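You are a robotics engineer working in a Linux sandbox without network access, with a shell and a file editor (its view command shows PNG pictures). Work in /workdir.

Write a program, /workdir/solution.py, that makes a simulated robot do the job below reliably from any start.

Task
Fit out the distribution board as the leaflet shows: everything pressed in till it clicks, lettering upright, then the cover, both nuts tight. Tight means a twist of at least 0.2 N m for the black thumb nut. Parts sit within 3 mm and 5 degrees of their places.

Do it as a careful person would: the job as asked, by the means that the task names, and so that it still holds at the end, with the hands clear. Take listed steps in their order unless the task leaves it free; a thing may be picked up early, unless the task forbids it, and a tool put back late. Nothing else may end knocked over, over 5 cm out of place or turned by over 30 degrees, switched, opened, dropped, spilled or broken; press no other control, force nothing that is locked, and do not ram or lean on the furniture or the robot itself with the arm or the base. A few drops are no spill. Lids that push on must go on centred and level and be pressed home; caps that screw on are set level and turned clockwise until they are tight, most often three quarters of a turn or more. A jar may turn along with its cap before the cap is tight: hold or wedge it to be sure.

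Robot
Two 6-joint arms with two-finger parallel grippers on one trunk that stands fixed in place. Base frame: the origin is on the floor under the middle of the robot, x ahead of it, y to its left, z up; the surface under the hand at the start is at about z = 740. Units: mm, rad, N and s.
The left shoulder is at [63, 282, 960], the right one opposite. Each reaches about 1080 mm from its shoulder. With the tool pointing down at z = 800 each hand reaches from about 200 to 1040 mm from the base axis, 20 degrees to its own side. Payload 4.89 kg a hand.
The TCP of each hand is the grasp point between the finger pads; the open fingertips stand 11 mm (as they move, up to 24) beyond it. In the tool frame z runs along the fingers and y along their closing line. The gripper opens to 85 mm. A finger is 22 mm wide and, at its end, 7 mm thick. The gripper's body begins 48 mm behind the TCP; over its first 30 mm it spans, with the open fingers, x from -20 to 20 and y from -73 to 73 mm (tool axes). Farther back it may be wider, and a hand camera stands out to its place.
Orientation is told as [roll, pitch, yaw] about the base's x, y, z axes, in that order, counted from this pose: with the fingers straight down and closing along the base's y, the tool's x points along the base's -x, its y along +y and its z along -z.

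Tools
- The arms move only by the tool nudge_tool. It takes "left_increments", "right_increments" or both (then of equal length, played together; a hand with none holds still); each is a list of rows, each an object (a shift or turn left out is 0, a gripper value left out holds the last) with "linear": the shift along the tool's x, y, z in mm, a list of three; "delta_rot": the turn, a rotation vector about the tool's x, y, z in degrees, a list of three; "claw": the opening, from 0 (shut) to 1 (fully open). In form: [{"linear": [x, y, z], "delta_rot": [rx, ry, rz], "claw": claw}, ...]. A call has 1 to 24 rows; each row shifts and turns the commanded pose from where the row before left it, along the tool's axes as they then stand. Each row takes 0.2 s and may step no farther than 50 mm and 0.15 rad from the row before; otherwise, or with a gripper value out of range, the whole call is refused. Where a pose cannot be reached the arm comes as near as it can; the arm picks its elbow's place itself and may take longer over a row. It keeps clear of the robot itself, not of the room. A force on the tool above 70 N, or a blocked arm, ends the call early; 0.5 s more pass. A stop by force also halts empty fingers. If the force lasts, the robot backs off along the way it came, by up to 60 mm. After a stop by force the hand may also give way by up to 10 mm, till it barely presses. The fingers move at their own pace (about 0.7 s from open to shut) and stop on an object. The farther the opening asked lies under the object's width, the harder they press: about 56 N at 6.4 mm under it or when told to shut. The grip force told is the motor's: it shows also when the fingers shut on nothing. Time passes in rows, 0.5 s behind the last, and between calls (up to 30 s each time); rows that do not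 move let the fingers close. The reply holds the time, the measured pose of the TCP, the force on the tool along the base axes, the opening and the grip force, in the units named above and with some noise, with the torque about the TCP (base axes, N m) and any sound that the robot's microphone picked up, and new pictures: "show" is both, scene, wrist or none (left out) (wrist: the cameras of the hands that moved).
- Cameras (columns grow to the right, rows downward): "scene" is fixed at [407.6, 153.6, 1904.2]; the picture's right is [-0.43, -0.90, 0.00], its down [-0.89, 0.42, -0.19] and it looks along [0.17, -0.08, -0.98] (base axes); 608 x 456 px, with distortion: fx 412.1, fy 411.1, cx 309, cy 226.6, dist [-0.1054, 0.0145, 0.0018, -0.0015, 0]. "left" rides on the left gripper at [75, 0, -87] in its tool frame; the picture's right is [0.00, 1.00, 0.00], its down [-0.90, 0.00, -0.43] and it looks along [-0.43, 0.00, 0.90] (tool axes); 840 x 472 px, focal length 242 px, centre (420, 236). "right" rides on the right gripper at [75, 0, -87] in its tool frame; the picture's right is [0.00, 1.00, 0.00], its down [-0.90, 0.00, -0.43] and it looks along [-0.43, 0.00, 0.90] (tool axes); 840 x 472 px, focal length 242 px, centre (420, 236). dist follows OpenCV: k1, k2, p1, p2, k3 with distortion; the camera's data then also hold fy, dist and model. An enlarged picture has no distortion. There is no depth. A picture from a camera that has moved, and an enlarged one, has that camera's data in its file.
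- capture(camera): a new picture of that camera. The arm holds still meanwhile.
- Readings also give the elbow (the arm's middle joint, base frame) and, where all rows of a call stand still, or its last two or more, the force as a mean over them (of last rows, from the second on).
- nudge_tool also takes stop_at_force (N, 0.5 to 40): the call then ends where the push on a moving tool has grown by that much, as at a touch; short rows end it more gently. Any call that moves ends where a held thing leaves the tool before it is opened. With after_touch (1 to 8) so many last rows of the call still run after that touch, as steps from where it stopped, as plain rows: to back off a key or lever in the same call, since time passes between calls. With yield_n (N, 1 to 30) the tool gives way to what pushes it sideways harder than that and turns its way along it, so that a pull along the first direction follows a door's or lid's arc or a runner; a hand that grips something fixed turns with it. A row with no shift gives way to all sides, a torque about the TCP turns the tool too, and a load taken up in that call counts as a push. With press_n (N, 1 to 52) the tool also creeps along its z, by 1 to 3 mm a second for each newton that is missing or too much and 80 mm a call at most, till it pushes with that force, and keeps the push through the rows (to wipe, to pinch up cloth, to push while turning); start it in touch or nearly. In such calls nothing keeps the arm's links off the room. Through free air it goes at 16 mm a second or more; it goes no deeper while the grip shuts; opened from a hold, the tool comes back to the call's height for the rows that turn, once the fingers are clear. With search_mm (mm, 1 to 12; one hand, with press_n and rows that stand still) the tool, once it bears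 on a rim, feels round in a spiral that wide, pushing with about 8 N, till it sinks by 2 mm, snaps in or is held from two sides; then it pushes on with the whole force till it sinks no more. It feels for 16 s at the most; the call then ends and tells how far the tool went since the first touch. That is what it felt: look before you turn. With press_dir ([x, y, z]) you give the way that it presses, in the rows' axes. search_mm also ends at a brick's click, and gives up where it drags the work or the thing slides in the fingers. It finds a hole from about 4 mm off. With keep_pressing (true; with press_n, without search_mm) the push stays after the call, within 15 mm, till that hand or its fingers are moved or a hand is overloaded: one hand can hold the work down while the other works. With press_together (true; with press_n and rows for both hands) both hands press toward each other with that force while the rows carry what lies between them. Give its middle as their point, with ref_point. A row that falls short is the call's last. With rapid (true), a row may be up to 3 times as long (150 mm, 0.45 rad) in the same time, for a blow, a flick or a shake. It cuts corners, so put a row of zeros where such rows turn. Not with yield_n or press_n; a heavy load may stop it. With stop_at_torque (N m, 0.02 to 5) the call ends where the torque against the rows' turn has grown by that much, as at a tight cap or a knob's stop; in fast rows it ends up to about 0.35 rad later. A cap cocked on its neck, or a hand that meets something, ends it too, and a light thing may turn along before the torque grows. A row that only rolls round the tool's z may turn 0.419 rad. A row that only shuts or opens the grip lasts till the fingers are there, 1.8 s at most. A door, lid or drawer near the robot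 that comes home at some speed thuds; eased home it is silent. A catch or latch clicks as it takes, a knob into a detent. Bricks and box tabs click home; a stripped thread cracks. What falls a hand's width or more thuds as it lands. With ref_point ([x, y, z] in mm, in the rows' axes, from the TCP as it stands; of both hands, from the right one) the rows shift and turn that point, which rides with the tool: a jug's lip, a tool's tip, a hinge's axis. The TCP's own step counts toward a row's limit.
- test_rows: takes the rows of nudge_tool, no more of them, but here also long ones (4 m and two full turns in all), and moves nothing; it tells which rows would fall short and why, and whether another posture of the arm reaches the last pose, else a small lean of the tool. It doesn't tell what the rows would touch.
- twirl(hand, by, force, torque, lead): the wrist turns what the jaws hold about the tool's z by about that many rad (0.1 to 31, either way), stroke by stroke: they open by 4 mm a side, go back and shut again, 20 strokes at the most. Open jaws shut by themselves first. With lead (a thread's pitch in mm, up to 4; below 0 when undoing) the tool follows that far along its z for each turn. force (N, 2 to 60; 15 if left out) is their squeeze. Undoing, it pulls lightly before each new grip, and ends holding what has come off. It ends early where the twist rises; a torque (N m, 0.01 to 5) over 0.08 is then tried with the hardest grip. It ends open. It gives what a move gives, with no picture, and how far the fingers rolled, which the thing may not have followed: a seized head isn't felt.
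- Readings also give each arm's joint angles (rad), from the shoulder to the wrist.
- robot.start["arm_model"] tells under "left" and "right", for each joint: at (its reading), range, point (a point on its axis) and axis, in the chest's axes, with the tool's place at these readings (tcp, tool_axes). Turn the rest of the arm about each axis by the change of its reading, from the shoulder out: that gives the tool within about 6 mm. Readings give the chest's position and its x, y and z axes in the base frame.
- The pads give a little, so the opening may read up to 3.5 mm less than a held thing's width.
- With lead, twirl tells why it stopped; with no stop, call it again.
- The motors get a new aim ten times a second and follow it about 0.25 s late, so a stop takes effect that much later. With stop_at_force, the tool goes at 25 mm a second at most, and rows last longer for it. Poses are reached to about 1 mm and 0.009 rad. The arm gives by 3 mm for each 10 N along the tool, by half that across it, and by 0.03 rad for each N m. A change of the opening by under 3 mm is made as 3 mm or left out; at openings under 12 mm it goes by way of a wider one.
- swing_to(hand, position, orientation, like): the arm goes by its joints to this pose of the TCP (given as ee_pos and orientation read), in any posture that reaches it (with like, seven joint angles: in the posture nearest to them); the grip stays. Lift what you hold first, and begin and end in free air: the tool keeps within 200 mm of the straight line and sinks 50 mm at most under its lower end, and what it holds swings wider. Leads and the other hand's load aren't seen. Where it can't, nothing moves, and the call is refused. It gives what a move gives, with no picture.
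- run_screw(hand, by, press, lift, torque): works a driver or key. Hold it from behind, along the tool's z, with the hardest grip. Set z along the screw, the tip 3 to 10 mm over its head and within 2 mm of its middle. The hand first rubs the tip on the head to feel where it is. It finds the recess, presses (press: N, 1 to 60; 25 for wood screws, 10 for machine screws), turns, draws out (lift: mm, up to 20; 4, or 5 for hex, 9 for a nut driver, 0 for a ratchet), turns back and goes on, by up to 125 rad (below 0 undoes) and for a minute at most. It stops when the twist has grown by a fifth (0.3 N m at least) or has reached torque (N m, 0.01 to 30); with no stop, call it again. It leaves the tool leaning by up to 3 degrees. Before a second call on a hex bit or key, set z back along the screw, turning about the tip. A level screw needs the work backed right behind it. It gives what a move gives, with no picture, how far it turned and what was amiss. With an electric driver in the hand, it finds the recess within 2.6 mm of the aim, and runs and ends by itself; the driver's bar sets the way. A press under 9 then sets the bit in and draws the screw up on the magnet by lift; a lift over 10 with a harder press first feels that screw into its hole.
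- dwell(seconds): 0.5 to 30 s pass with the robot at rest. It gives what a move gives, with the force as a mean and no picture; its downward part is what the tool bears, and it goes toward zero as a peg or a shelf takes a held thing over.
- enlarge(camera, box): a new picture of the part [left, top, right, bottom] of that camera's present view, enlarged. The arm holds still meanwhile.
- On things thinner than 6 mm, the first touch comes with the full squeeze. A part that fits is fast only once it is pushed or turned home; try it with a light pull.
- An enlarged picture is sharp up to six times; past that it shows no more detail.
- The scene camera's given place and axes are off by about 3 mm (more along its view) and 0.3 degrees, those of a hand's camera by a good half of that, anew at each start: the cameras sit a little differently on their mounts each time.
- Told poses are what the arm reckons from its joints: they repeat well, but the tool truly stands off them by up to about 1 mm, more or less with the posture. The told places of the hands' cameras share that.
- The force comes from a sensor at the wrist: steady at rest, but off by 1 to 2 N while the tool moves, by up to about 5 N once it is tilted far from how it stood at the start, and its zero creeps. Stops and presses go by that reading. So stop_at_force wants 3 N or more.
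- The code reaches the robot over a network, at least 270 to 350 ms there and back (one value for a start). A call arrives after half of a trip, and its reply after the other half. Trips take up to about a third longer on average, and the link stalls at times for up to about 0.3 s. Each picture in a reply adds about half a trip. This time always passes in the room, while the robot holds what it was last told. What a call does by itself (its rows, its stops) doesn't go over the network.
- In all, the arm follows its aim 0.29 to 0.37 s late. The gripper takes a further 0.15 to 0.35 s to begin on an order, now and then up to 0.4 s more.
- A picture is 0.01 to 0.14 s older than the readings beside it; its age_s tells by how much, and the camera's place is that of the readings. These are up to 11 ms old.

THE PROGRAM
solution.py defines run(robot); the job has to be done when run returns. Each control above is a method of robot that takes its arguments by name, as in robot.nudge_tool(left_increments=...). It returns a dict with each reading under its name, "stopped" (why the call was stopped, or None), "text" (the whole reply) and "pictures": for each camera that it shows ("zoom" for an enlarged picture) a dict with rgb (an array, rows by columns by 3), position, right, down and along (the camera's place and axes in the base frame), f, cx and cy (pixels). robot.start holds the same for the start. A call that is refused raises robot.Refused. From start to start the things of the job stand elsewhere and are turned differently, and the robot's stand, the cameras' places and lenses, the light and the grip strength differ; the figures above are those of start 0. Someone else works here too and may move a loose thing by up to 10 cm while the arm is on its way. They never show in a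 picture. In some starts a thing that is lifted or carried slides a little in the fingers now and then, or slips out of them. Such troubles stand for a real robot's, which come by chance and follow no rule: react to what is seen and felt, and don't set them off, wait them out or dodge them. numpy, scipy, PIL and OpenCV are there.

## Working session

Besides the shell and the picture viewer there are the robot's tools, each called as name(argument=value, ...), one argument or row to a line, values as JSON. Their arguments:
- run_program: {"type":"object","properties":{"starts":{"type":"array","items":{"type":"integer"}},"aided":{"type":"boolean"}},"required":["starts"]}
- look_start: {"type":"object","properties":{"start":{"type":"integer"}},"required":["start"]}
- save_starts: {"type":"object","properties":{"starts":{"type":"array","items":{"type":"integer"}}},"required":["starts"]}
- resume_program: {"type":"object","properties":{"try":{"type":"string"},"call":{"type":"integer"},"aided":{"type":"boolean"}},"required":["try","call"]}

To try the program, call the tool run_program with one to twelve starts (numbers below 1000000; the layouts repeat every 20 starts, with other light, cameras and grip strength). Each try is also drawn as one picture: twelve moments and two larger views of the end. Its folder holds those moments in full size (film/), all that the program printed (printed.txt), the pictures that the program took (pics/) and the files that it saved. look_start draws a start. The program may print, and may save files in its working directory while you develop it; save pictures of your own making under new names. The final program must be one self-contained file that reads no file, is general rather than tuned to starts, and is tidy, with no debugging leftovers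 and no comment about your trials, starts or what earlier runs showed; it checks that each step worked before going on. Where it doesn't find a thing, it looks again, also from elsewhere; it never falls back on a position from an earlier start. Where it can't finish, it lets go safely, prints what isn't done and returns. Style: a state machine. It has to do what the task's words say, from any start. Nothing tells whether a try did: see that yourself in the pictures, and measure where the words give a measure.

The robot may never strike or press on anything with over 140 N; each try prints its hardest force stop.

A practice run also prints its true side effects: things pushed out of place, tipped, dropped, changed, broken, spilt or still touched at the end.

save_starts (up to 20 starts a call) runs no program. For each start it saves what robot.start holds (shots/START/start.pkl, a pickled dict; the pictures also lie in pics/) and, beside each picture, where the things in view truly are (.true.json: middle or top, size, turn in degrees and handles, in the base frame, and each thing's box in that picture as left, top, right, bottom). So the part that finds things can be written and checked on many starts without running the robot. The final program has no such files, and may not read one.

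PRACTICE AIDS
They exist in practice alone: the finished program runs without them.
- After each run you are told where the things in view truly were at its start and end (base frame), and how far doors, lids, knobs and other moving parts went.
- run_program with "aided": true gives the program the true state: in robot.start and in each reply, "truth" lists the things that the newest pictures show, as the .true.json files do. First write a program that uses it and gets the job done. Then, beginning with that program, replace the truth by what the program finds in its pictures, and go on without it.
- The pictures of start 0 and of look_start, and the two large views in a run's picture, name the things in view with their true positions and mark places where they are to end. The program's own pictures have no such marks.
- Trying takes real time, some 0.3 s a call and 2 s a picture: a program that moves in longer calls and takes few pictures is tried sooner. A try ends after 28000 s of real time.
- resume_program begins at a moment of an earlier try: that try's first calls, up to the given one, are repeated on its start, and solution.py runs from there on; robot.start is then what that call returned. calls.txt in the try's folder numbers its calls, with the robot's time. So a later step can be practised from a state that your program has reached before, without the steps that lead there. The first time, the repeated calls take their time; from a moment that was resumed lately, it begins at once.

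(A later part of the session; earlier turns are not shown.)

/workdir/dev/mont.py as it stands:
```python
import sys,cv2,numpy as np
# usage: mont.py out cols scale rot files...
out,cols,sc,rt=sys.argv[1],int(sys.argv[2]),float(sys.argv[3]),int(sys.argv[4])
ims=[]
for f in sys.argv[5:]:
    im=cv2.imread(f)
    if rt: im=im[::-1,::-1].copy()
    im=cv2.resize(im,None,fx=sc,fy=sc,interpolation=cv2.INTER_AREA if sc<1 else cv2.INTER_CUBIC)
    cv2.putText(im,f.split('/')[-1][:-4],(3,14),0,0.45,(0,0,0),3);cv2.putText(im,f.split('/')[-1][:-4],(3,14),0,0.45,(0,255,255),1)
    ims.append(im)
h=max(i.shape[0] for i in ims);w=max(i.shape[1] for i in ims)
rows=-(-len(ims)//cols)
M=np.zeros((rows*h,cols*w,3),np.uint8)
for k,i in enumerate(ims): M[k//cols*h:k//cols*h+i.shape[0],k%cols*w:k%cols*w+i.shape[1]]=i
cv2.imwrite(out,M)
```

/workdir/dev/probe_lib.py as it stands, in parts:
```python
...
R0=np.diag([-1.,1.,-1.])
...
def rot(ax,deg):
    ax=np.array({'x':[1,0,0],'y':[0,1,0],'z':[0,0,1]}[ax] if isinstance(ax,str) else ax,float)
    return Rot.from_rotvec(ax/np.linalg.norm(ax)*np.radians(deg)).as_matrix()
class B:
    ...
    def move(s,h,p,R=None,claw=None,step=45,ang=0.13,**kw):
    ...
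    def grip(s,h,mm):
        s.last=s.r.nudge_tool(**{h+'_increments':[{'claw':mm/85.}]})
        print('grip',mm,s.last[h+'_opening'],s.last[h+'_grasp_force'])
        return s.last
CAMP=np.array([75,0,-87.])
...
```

View /workdir/pics/m.png

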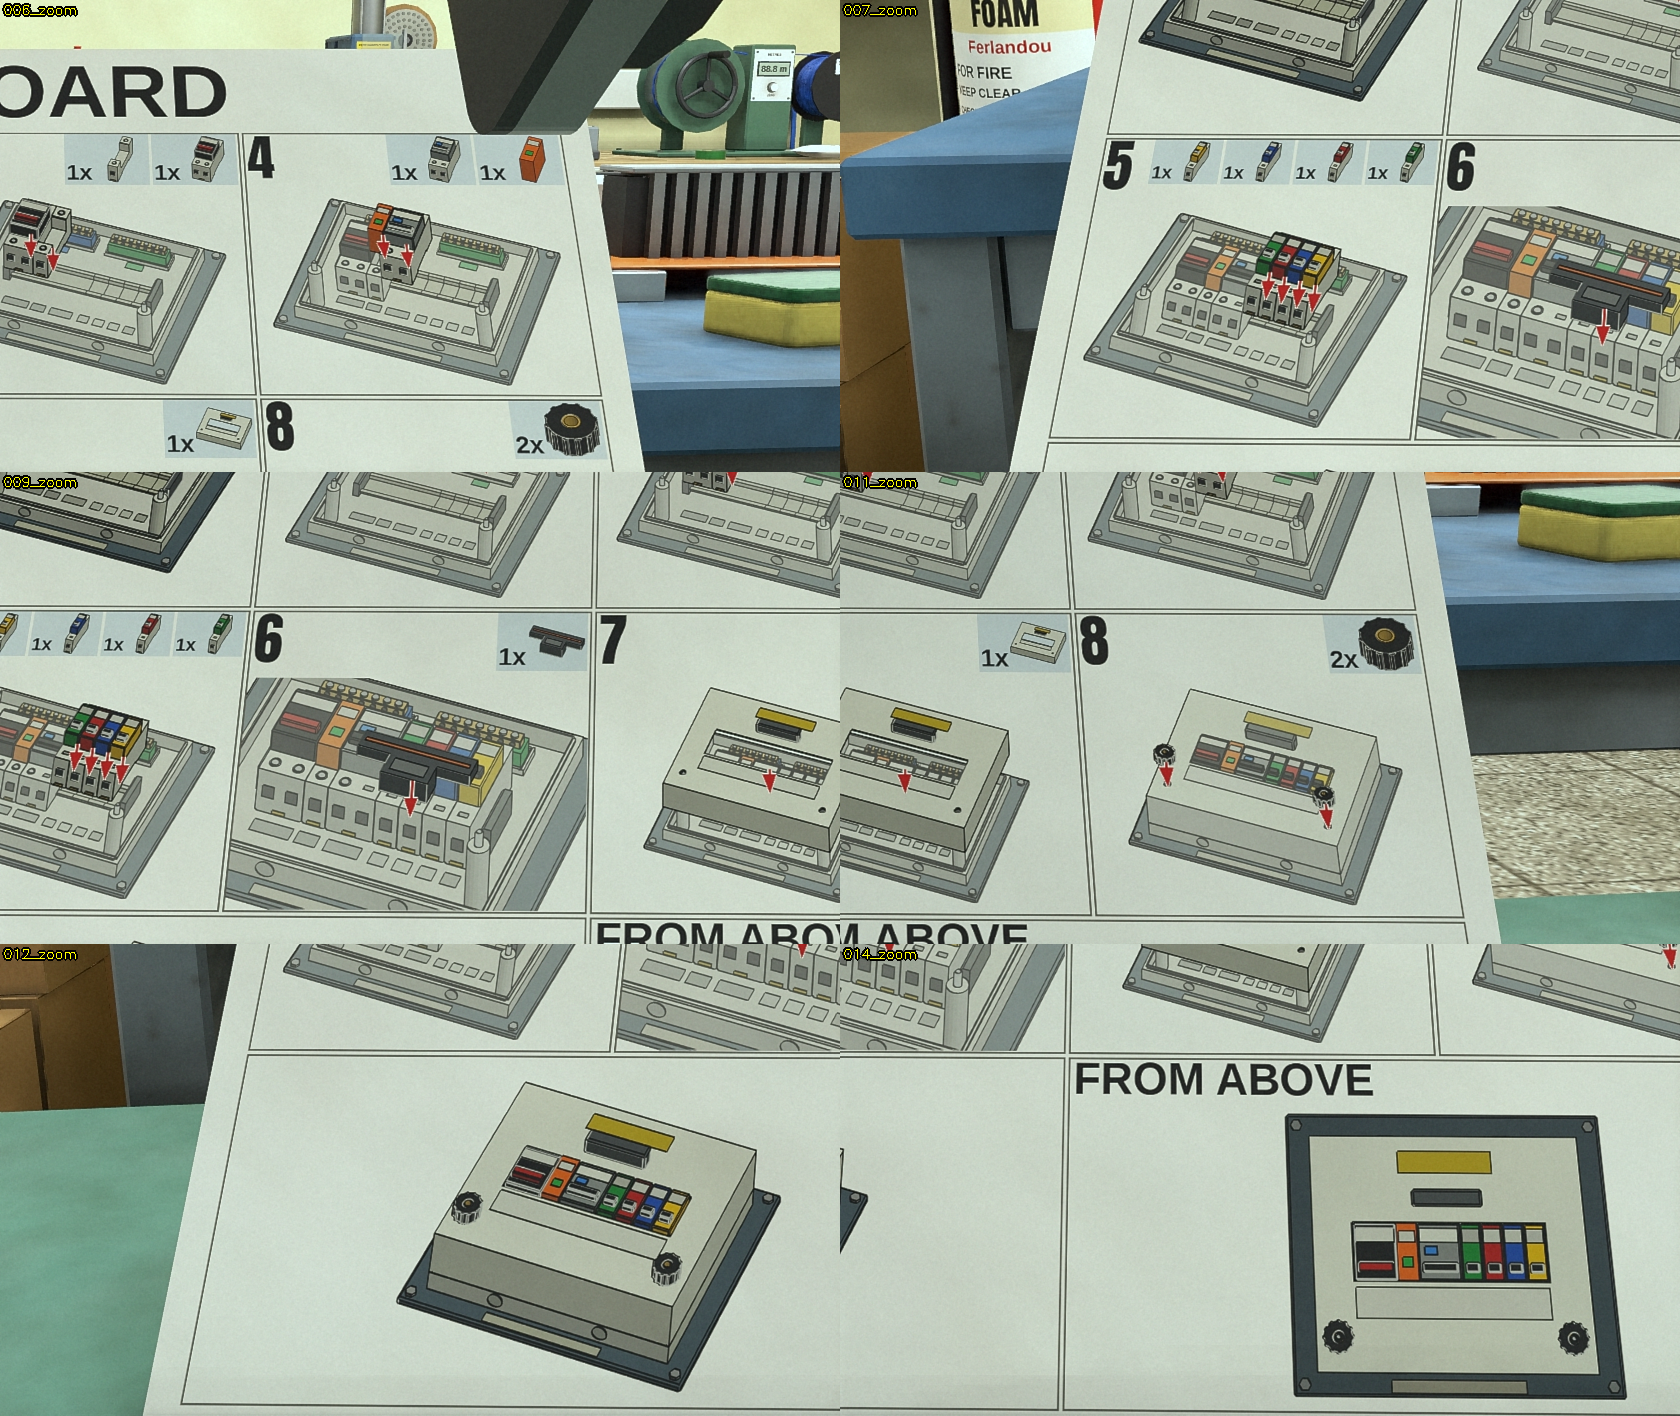

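```bash
cd /workdir/dev; cat >> probe_lib.py <<'E'
def campose(P,dist,yaw,tilt):
    """camera looks at P from dist, leaning tilt deg from vertical toward heading yaw"""
    R=rot('z',yaw)@rot('y',25.6-tilt)@R0
    al=R@np.array([-0.432,0,0.9018])
    c=np.array(P,float)-dist*al
    return c-R@CAMP,R
def shot(b,h,P,dist,yaw,tilt,k=4,up=0):
    p,R=campose(P,dist,yaw,tilt)
    b.move(h,p,R)
    w,hh=840/k,472/k
    r=b.r.enlarge(camera=h,box=[420-w/2,236-hh/2,420+w/2,236+hh/2])
    return r['pictures']['zoom']
E
cat > p2.py <<'E'
def run(robot):
    b=B(robot)
    T={t['name']:t for t in robot.start['truth']}
    print(robot.start['truth'])
    for n in ['surge cartridge','blue breaker','main switch','surge base','earth bar','neutral bar','earth leakage trip']:
        P=T[n]['centre']
        for yaw,tilt in [(0,0),(0,45),(70,45),(-70,45)]:
            shot(b,'left',P,260,yaw,tilt,6)
    for yaw,tilt in [(0,0),(0,40),(-70,40)]:
        shot(b,'left',[685,0,760],300,yaw,tilt,2.2)
E
cat probe_lib.py p2.py > ../solution.py
```

```text
(no output)
```

run_program(
  starts=[0],
  aided=true,
)

```text
start 0: the program ran to its end; ended at 115 s after 62 calls; force stops 0; side effects: none; picture: runs/004_start0/film.png
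truly, at the start (base frame, mm): board cover middle [597.0, -326.0, 773.0], turned 31.0 degrees; neutral bar middle [871.0, 434.0, 748.0], turned 87.0 degrees; earth bar middle [832.0, 291.0, 748.0], turned 97.0 degrees; main switch middle [744.0, 237.0, 758.0], turned 101.0 degrees; surge base middle [689.0, 441.0, 749.0], turned -146.0 degrees; surge cartridge middle [439.0, 302.0, 749.0], turned 78.0 degrees; earth leakage trip middle [947.0, 352.0, 758.0], turned -63.0 degrees; green breaker middle [590.0, 315.0, 777.0], turned -77.0 degrees; red breaker middle [572.0, 186.0, 777.0], turned -85.0 degrees; blue breaker middle [500.0, 229.0, 777.0], turned -87.0 degrees; yellow breaker middle [612.0, 255.0, 777.0], turned -69.0 degrees; comb busbar middle [915.0, -333.0, 750.0], turned 46.0 degrees; black thumb nut middle [806.0, -369.0, 748.0], turned -50.0 degrees; black thumb nut middle [837.0, -305.0, 748.0], turned -104.0 degrees; board leaflet middle [950.0, -29.0, 873.0], turned -96.0 degrees
truly, at the end (base frame, mm): board cover middle [597.0, -326.0, 773.0], turned 31.0 degrees; neutral bar middle [871.0, 434.0, 748.0], turned 87.0 degrees; earth bar middle [832.0, 291.0, 748.0], turned 97.0 degrees; main switch middle [744.0, 237.0, 758.0], turned 101.0 degrees; surge base middle [689.0, 441.0, 749.0], turned -146.0 degrees; surge cartridge middle [439.0, 302.0, 749.0], turned 78.0 degrees; earth leakage trip middle [947.0, 352.0, 758.0], turned -63.0 degrees; green breaker middle [590.0, 315.0, 777.0], turned -77.0 degrees; red breaker middle [572.0, 186.0, 777.0], turned -85.0 degrees; blue breaker middle [500.0, 229.0, 777.0], turned -87.0 degrees; yellow breaker middle [612.0, 255.0, 777.0], turned -69.0 degrees; comb busbar middle [915.0,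 -333.0, 750.0], turned 46.0 degrees; black thumb nut middle [806.0, -369.0, 748.0], turned -50.0 degrees; black thumb nut middle [837.0, -305.0, 748.0], turned -104.0 degrees; board leaflet middle [950.0, -29.0, 873.0], turned -96.0 degrees
1.234, -1.382] t 44.2
left -> [719.1 441.  898.1] err [0.94 0.2  0.18] [ 0.34 -0.41 -0.1 ] q [-0.202, 0.747, 0.0, 1.117, 1.419, 1.663, -0.183] t 47.9
left -> [604.8 441.  875.7] err [0.18 0.   0.2 ] [-0.15  0.2  -0.11] q [-0.339, 0.236, 0.0, 2.211, 2.77, 1.456, -0.323] t 50.8
left -> [660.2 361.9 875.7] err [ 0.09  0.01 -0.1 ] [ 0.06 -0.21  0.18] q [-0.002, 0.426, 0.0, 1.852, 2.395, 1.885, 1.204] t 54.3
left -> [660.2 520.1 875.7] err [-0.21  0.09 -0.2 ] [ 0.11  0.08 -0.18] q [-0.525, 0.417, 0.0, 1.808, 2.166, 1.236, -1.759] t 59.5
left -> [862.1 291.  897.1] err [-11.36  13.5   -2.32] [ 0.29  2.17 -3.94] q [-0.019, 1.307, 0.0, 0.044, 0.941, 1.583, -0.087] t 63.7
left -> [747.8 291.  874.7] err [-0.12  0.3   0.1 ] [-0.15  0.08  0.38] q [-0.01, 0.531, 0.0, 1.754, 2.625, 1.564, -0.003] t 66.5
left -> [803.2 211.9 874.7] err [-0.51 -0.69 -0.8 ] [ 0.02  0.31 -0.26] q [0.204, 0.789, 0.0, 1.211, 2.051, 1.911, 1.412] t 70.0
left -> [803.2 370.1 874.7] err [ 0.19  0.59 -0.2 ] [-0.04  0.02 -0.12] q [-0.225, 0.668, 0.0, 1.422, 2.135, 1.234, -1.442] t 75.2
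left -> [901.1 434.  897.1] err [-18.96 -11.9   -4.42] [  0.75   7.26 -12.9 ] q [-0.152, 1.295, 0.0, 0.079, 1.056, 1.616, -0.372] t 78.7
left -> [786.8 434.  874.7] err [0.18 0.3  0.3 ] [-0.17 -0.03  0.  ] q [-0.232, 0.578, 0.0, 1.667, 2.574, 1.492, -0.218] t 81.5
left -> [842.2 354.9 874.7] err [-0.01 -0.09 -0.4 ] [0.12 0.2  0.01] q [0.01, 0.792, 0.0, 1.222, 2.129, 1.894, 1.213] t 85.0
left -> [842.2 513.1 874.7] err [-0.31 -0.11 -0.2 ] [-0.04  0.08 -0.12] q [-0.394, 0.789, 0.0, 1.19, 1.962, 1.23, -1.62] t 90.3
left -> [977.1 352.  907.1] err [-55.16  66.3  -13.02] [  1.53  16.08 -28.91] q [-0.159, 1.326, 0.0, 0.021, 1.173, 1.555, -0.658] t 93.3
left -> [862.8 352.  884.7] err [-0.32  0.    0.  ] [-0.11  0.08 -0.  ] q [-0.093, 0.721, 0.0, 1.382, 2.442, 1.538, -0.087] t 96.0
left -> [918.2 272.9 884.7] err [-0.51 -0.39 -0.1 ] [-0.22 -0.09 -0.31] q [0.105, 1.028, 0.0, 0.737, 1.852, 1.895, 1.307] t 99.5
left -> [918.2 431.1 884.7] err [-0.81  0.39  0.2 ] [ 0.07 -0.21  0.2 ] q [-0.265, 0.944, 0.0, 0.883, 1.859, 1.236, -1.478] t 104.7
left -> [715.1   0.  949.1] err [ 0.44 -0.4  -0.51] [ 0.28 -0.07 -0.1 ] q [0.351, 1.107, 0.0, 0.316, 0.998, 1.426, 0.318] t 108.4
left -> [586.5   0.  924.2] err [ 0.13 -0.6  -0.1 ] [-0.13 -0.08  0.17] q [0.517, 0.445, 0.0, 1.681, 2.346, 1.691, 0.506] t 111.0
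left -> [651.3  92.6 924.2] err [-0.    1.01  0.4 ] [-0.03  0.21 -0.13] q [0.227, 0.438, 0.0, 1.669, 2.248, 1.358, -0.981] t 114.5
```

```bash
cd /workdir; head -c 900 runs/004_start0/printed.txt; ls runs/004_start0/pics/*zoom.png | tr '\n' ' '; python3 dev/mont.py pics/m.png 4 0.55 0 $(ls runs/004_start0/pics/*zoom.png | head -28)
```

```text
[{'name': 'board cover', 'centre': [597.0, -326.0, 773.0], 'size': [230.0, 186.0, 65.0], 'yaw': 31.0, 'tilt': 0, 'foot_top_z': [740.0, 805.0]}, {'name': 'neutral bar', 'centre': [871.0, 434.0, 748.0], 'size': [70.0, 16.0, 26.0], 'yaw': 87.0, 'tilt': 90, 'foot_top_z': [740.0, 756.0]}, {'name': 'earth bar', 'centre': [832.0, 291.0, 748.0], 'size': [70.0, 16.0, 26.0], 'yaw': 97.0, 'tilt': 90, 'foot_top_z': [740.0, 756.0]}, {'name': 'main switch', 'centre': [744.0, 237.0, 758.0], 'size': [36.0, 82.0, 73.0], 'yaw': 101.0, 'tilt': 90, 'foot_top_z': [740.0, 776.0]}, {'name': 'surge base', 'centre': [689.0, 441.0, 749.0], 'size': [18.0, 82.0, 44.0], 'yaw': -146.0, 'tilt': 90, 'foot_top_z': [740.0, 758.0]}, {'name': 'surge cartridge', 'centre': [439.0, 302.0, 749.0], 'size': [17.0, 45.0, 44.0], 'yaw': 78.0, 'tilt': 90, 'foot_top_z': [740.0, 757.0]}, {'name': 'earth leakage trip', 'centre': [947.0runs/004_start0/pics/002_zoom.png runs/004_start0/pics/004_zoom.png runs/004_start0/pics/007_zoom.png runs/004_start0/pics/010_zoom.png runs/004_start0/pics/012_zoom.png runs/004_start0/pics/015_zoom.png runs/004_start0/pics/017_zoom.png runs/004_start0/pics/020_zoom.png runs/004_start0/pics/022_zoom.png runs/004_start0/pics/025_zoom.png runs/004_start0/pics/027_zoom.png runs/004_start0/pics/030_zoom.png runs/004_start0/pics/032_zoom.png runs/004_start0/pics/035_zoom.png runs/004_start0/pics/037_zoom.png runs/004_start0/pics/040_zoom.png runs/004_start0/pics/042_zoom.png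 runs/004_start0/pics/045_zoom.png runs/004_start0/pics/047_zoom.png runs/004_start0/pics/050_zoom.png runs/004_start0/pics/052_zoom.png runs/004_start0/pics/055_zoom.png runs/004_start0/pics/057_zoom.png runs/004_start0/pics/060_zoom.png runs/004_start0/pics/062_zoom.png runs/004_start0/pics/065_zoom.png runs/004_start0/pics/067_zoom.png runs/004_start0/pics/070_zoom.png runs/004_start0/pics/072_zoom.png runs/004_start0/pics/075_zoom.png runs/004_start0/pics/077_zoom.png 
```

View /workdir/pics/m.png

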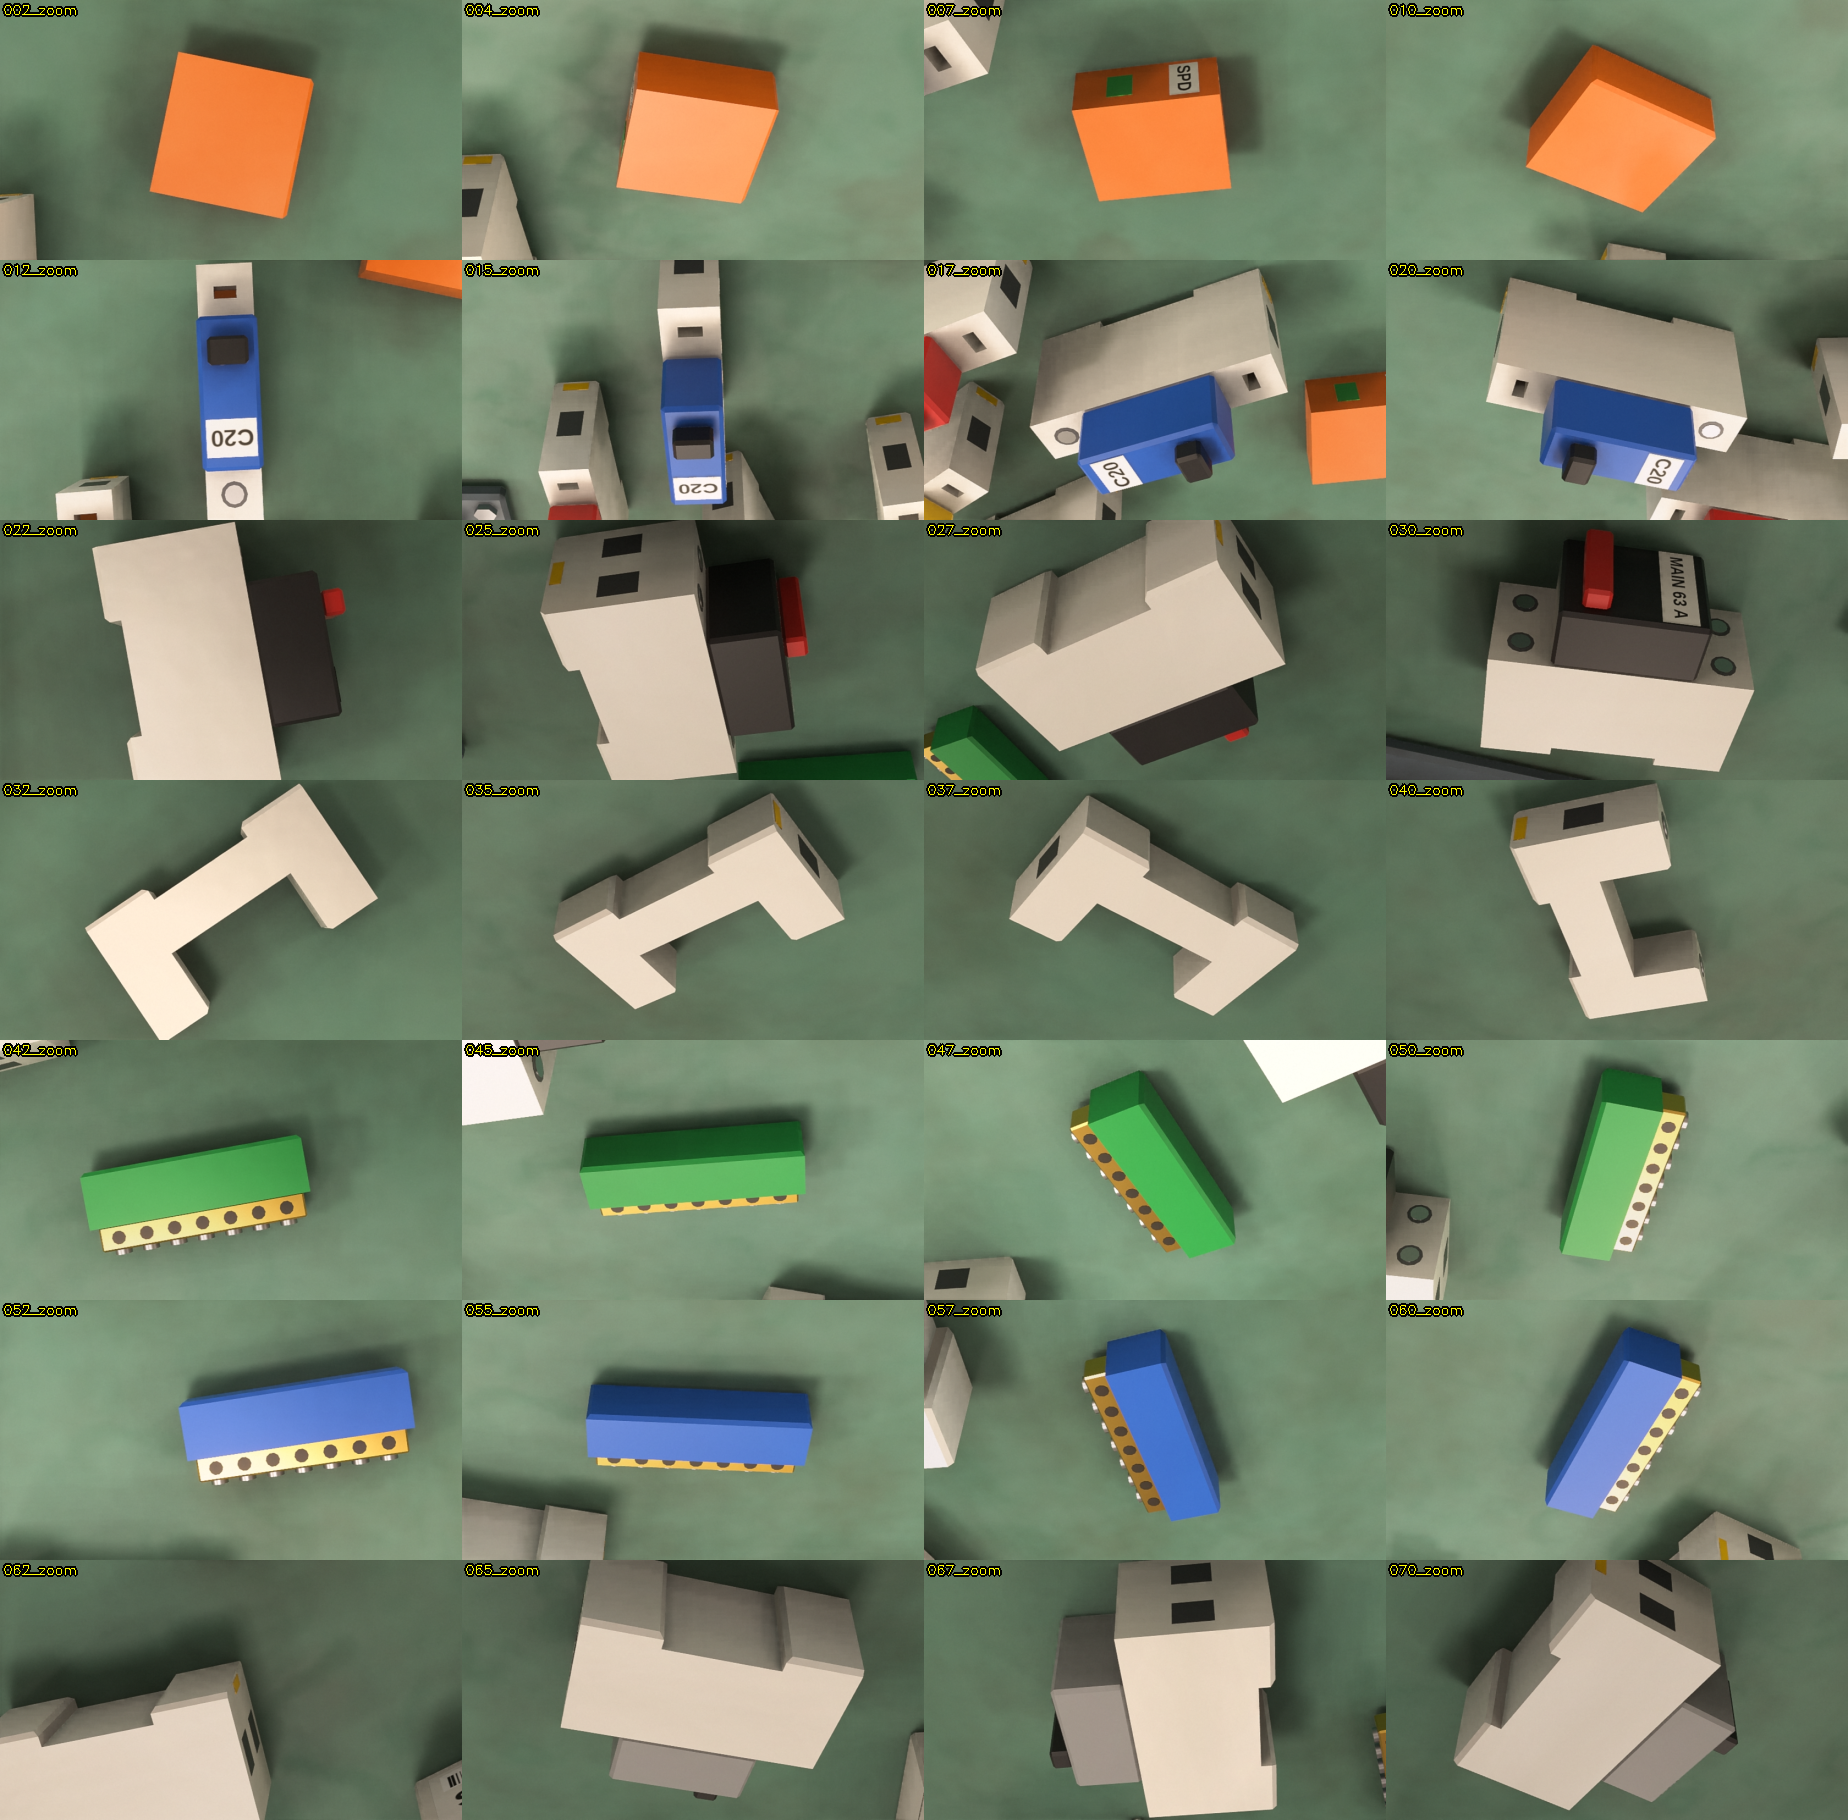

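```bash
cd /workdir; python3 dev/mont.py pics/m.png 2 1.1 1 $(ls runs/004_start0/pics/*zoom.png | tail -3) runs/002_start0/pics/007_zoom.png
```

```text
(no output)
```

View /workdir/pics/m.png

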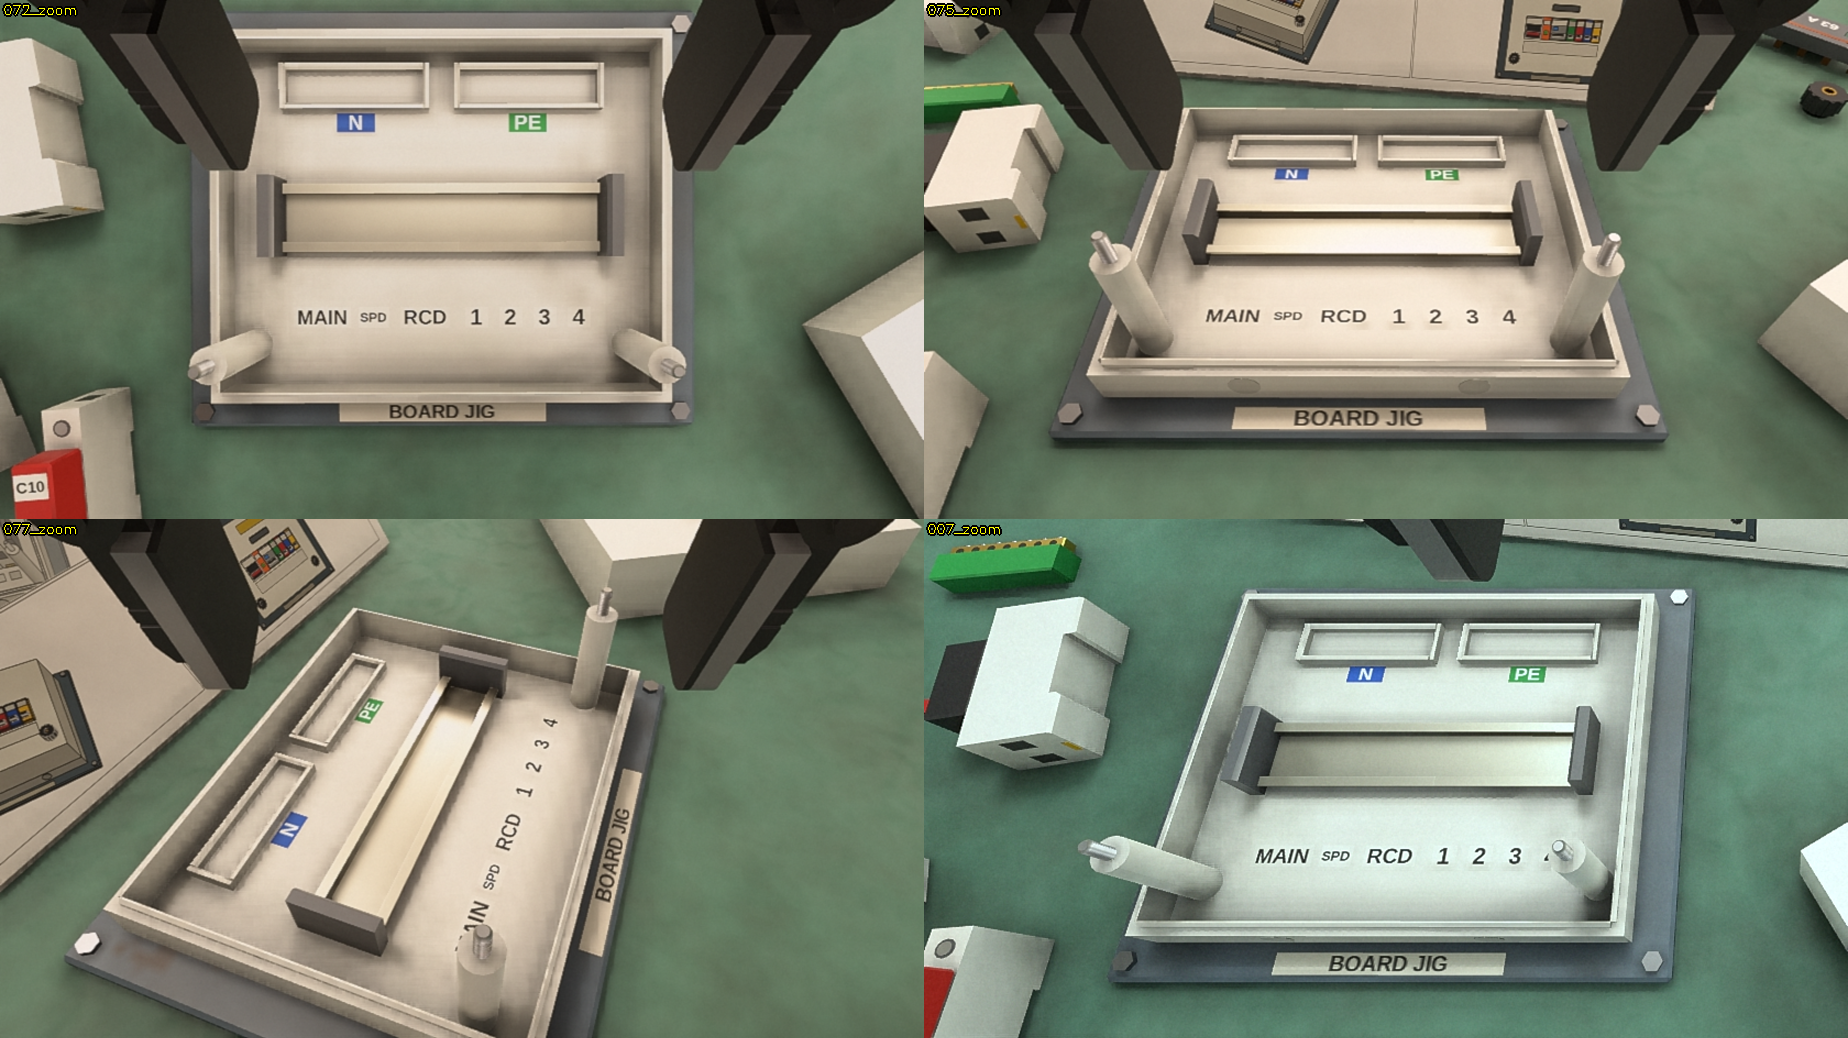

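```bash
cd /workdir/dev; sed -i 's/^        print(h,.->.*$/        if np.linalg.norm(q-p)>2: print(h,"short",p.round(1),(q-p).round(1))/' probe_lib.py; cat > p3.py <<'E'
def run(robot):
    b=B(robot)
    T={t['name']:t for t in robot.start['truth']}
    P=T['board cover']['centre']
    for yaw,tilt in [(0,0),(0,45),(70,50),(-70,50)]:
        shot(b,'right',P,320,yaw,tilt,2.4)
    P=T['comb busbar']['centre']
    for yaw,tilt in [(0,20),(-45,55),(45,50),(-80,50)]:
        shot(b,'right',P,230,yaw,tilt,6)
    P=T['black thumb nut']['centre']
    for yaw,tilt in [(0,10),(-20,55)]:
        shot(b,'right',P,190,yaw,tilt,6)
    # gripper seen from the other hand
    b.move('right',[600,-200,1050],R0)
    b.move('left',[600,150,950],R0)
    for yaw,claw in [(0,85),(90,85),(90,40),(90,18),(90,0)]:
        b.move('left',[600,150,950],rot('z',yaw)@R0)
        b.grip('left',claw)
        if yaw==0:
            p,R=campose([600,150,1040],480,90,80); b.move('right',p,R)
        robot.enlarge(camera='right',box=[420-140,236-79,420+140,236+79])
        print(b.last['left_ee_pos'],b.last['left_orientation'])
E
cat probe_lib.py p3.py > ../solution.py
```

```text
(no output)
```

run_program(
  starts=[0],
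  aided=true,
)

```text
start 0: the program ran to its end; ended at 63 s after 38 calls; force stops 0; side effects: none; picture: runs/005_start0/film.png
truly, at the start (base frame, mm): board cover middle [597.0, -326.0, 773.0], turned 31.0 degrees; neutral bar middle [871.0, 434.0, 748.0], turned 87.0 degrees; earth bar middle [832.0, 291.0, 748.0], turned 97.0 degrees; main switch middle [744.0, 237.0, 758.0], turned 101.0 degrees; surge base middle [689.0, 441.0, 749.0], turned -146.0 degrees; surge cartridge middle [439.0, 302.0, 749.0], turned 78.0 degrees; earth leakage trip middle [947.0, 352.0, 758.0], turned -63.0 degrees; green breaker middle [590.0, 315.0, 777.0], turned -77.0 degrees; red breaker middle [572.0, 186.0, 777.0], turned -85.0 degrees; blue breaker middle [500.0, 229.0, 777.0], turned -87.0 degrees; yellow breaker middle [612.0, 255.0, 777.0], turned -69.0 degrees; comb busbar middle [915.0, -333.0, 750.0], turned 46.0 degrees; black thumb nut middle [806.0, -369.0, 748.0], turned -50.0 degrees; black thumb nut middle [837.0, -305.0, 748.0], turned -104.0 degrees; board leaflet middle [950.0, -29.0, 873.0], turned -96.0 degrees
truly, at the end (base frame, mm): board cover middle [597.0, -326.0, 773.0], turned 31.0 degrees; neutral bar middle [871.0, 434.0, 748.0], turned 87.0 degrees; earth bar middle [832.0, 291.0, 748.0], turned 97.0 degrees; main switch middle [744.0, 237.0, 758.0], turned 101.0 degrees; surge base middle [689.0, 441.0, 749.0], turned -146.0 degrees; surge cartridge middle [439.0, 302.0, 749.0], turned 78.0 degrees; earth leakage trip middle [947.0, 352.0, 758.0], turned -63.0 degrees; green breaker middle [590.0, 315.0, 777.0], turned -77.0 degrees; red breaker middle [572.0, 186.0, 777.0], turned -85.0 degrees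; blue breaker middle [500.0, 229.0, 777.0], turned -87.0 degrees; yellow breaker middle [612.0, 255.0, 777.0], turned -69.0 degrees; comb busbar middle [915.0, -333.0, 750.0], turned 46.0 degrees; black thumb nut middle [806.0, -369.0, 748.0], turned -50.0 degrees; black thumb nut middle [837.0, -305.0, 748.0], turned -104.0 degrees; board leaflet middle [972.0, 2.0, 873.0], turned -93.0 degrees
right short [ 902.5 -333.   872.2] [ 0.7  1.5 -1.3]
grip 85 85.2 0.0
[600.1, 150.1, 949.8] [0.0, 0.0, 0.0]
grip 85 85.2 0.0
[600.0, 150.2, 949.9] [0.002, 0.0, 1.571]
grip 40 40.0 0.0
[600.0, 150.1, 950.0] [-0.005, 0.003, 1.57]
grip 18 18.0 0.1
[600.1, 150.1, 950.0] [0.002, -0.001, 1.571]
grip 0 0.0 43.7
[600.1, 150.1, 950.0] [0.002, -0.001, 1.571]
```

```bash
cd /workdir; ls runs;  python3 dev/mont.py pics/m.png 3 0.75 0 $(ls runs/005_start0/pics/*zoom.png)
```

```text
002_start0
003_start0
004_start0
005_start0
```

View /workdir/pics/m.png

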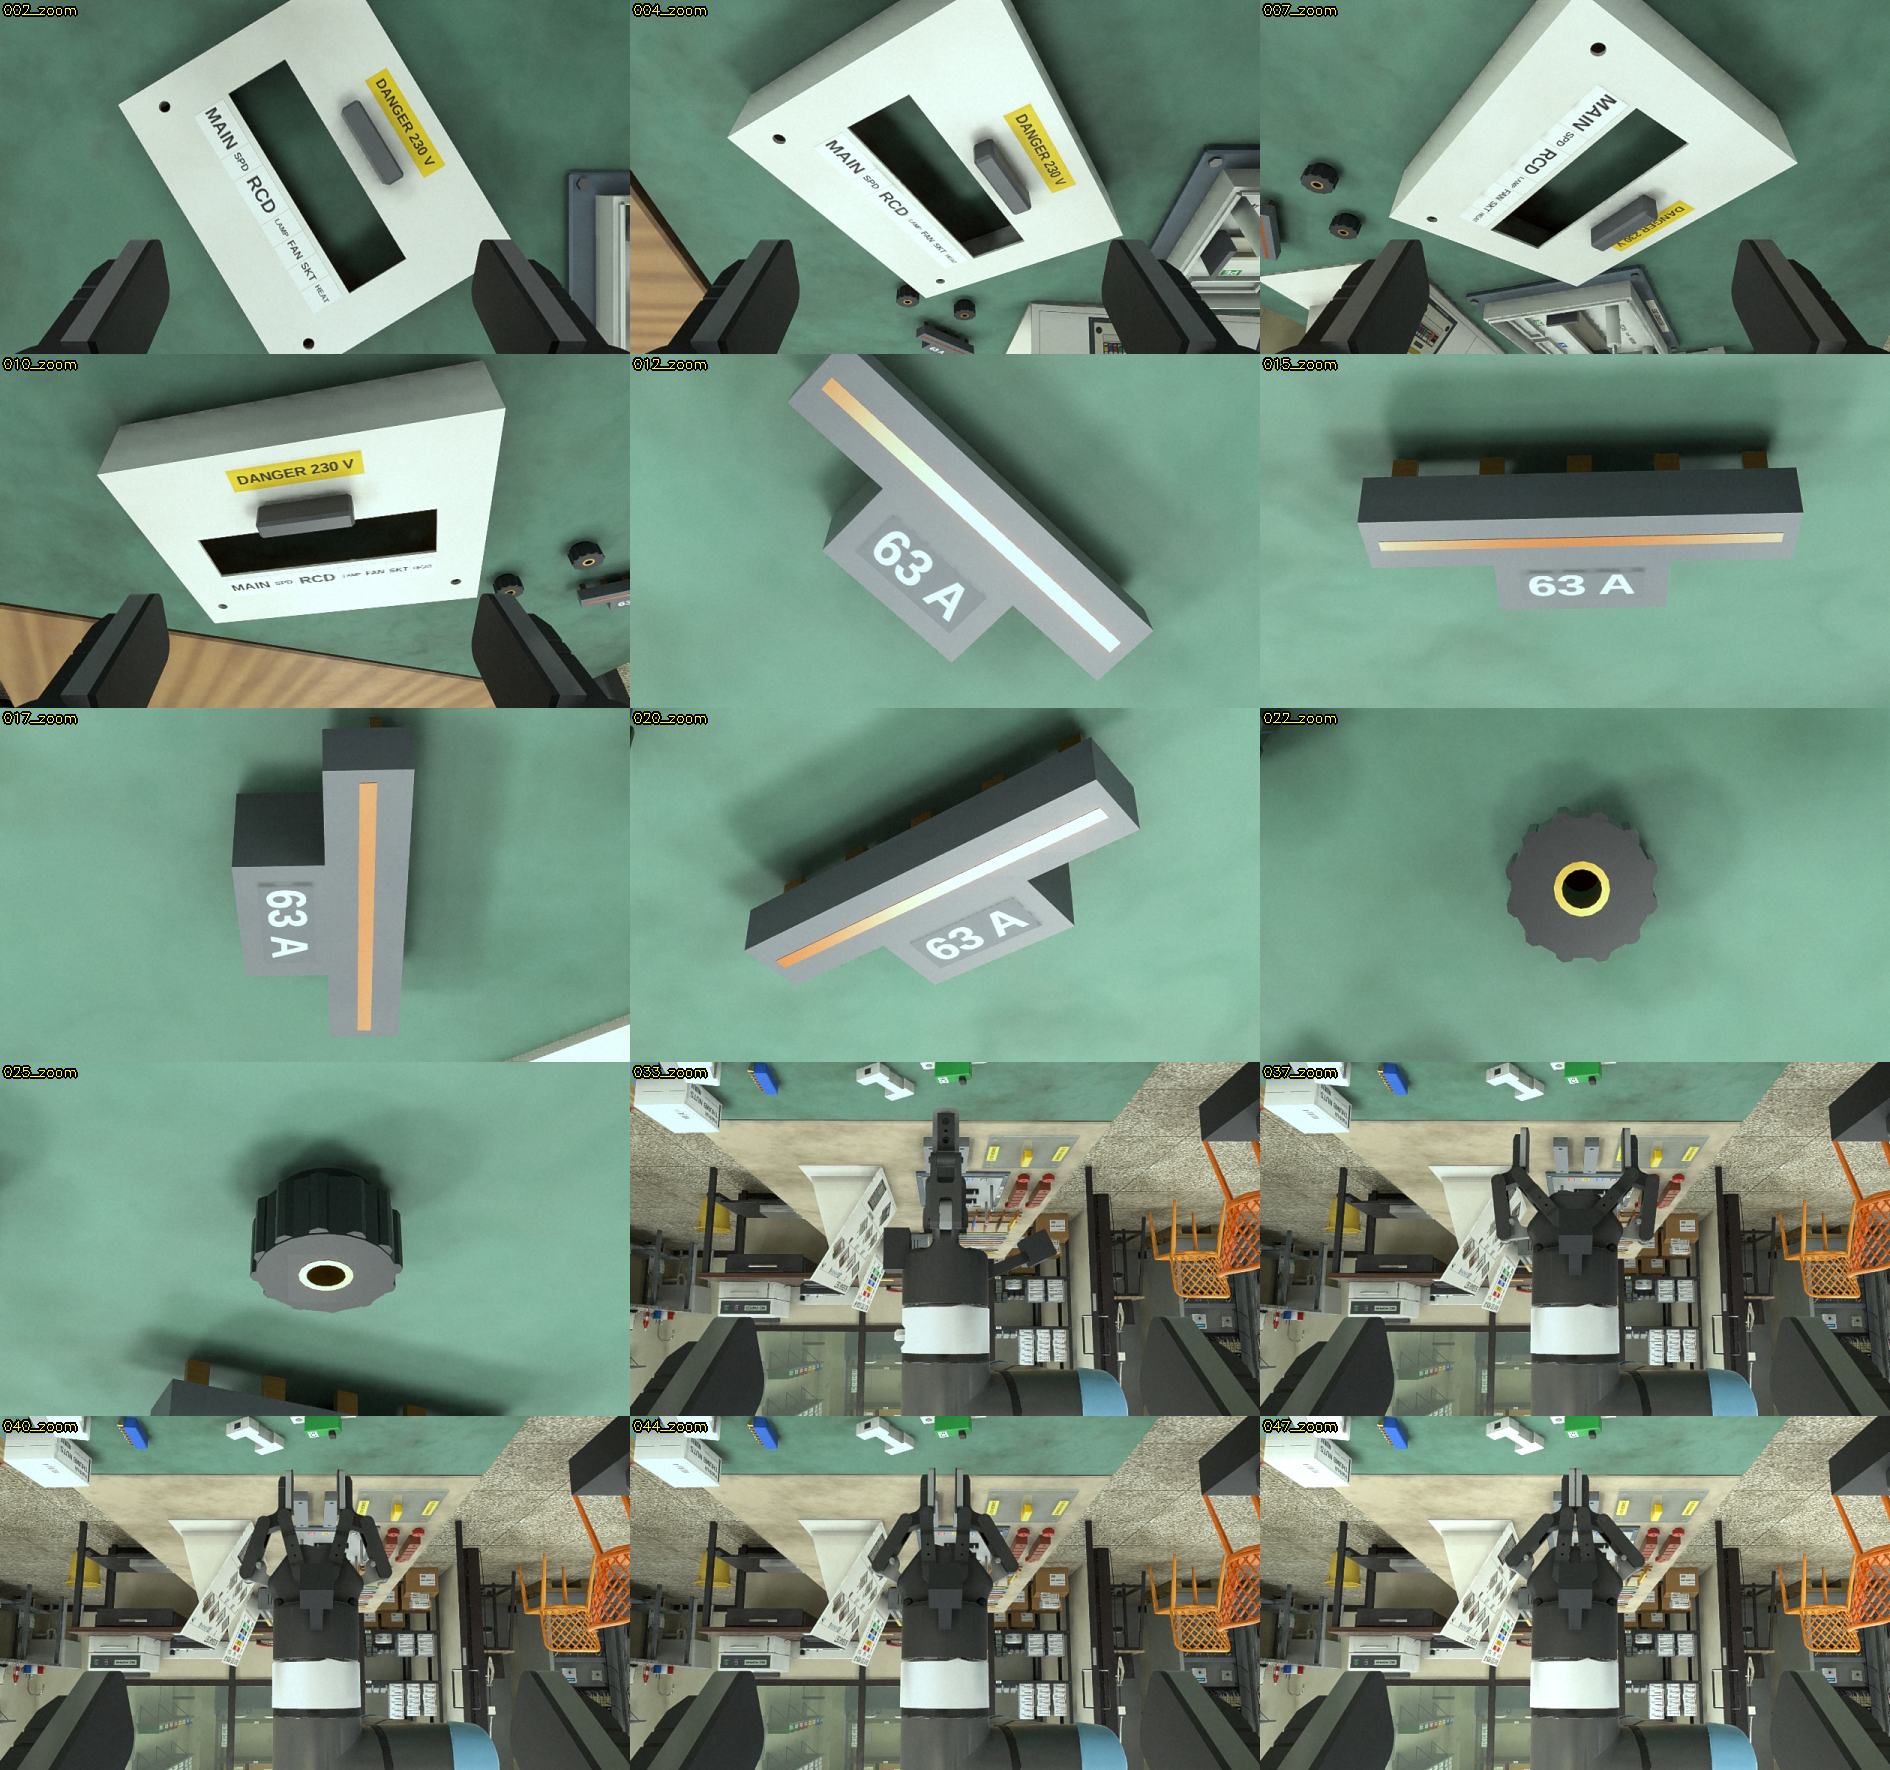

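```bash
cd /workdir; python3 dev/mont.py pics/m.png 2 1.1 0 runs/004_start0/pics/{012,020,022,027,032,037,047,042}_zoom.png
```

```text
(no output)
```

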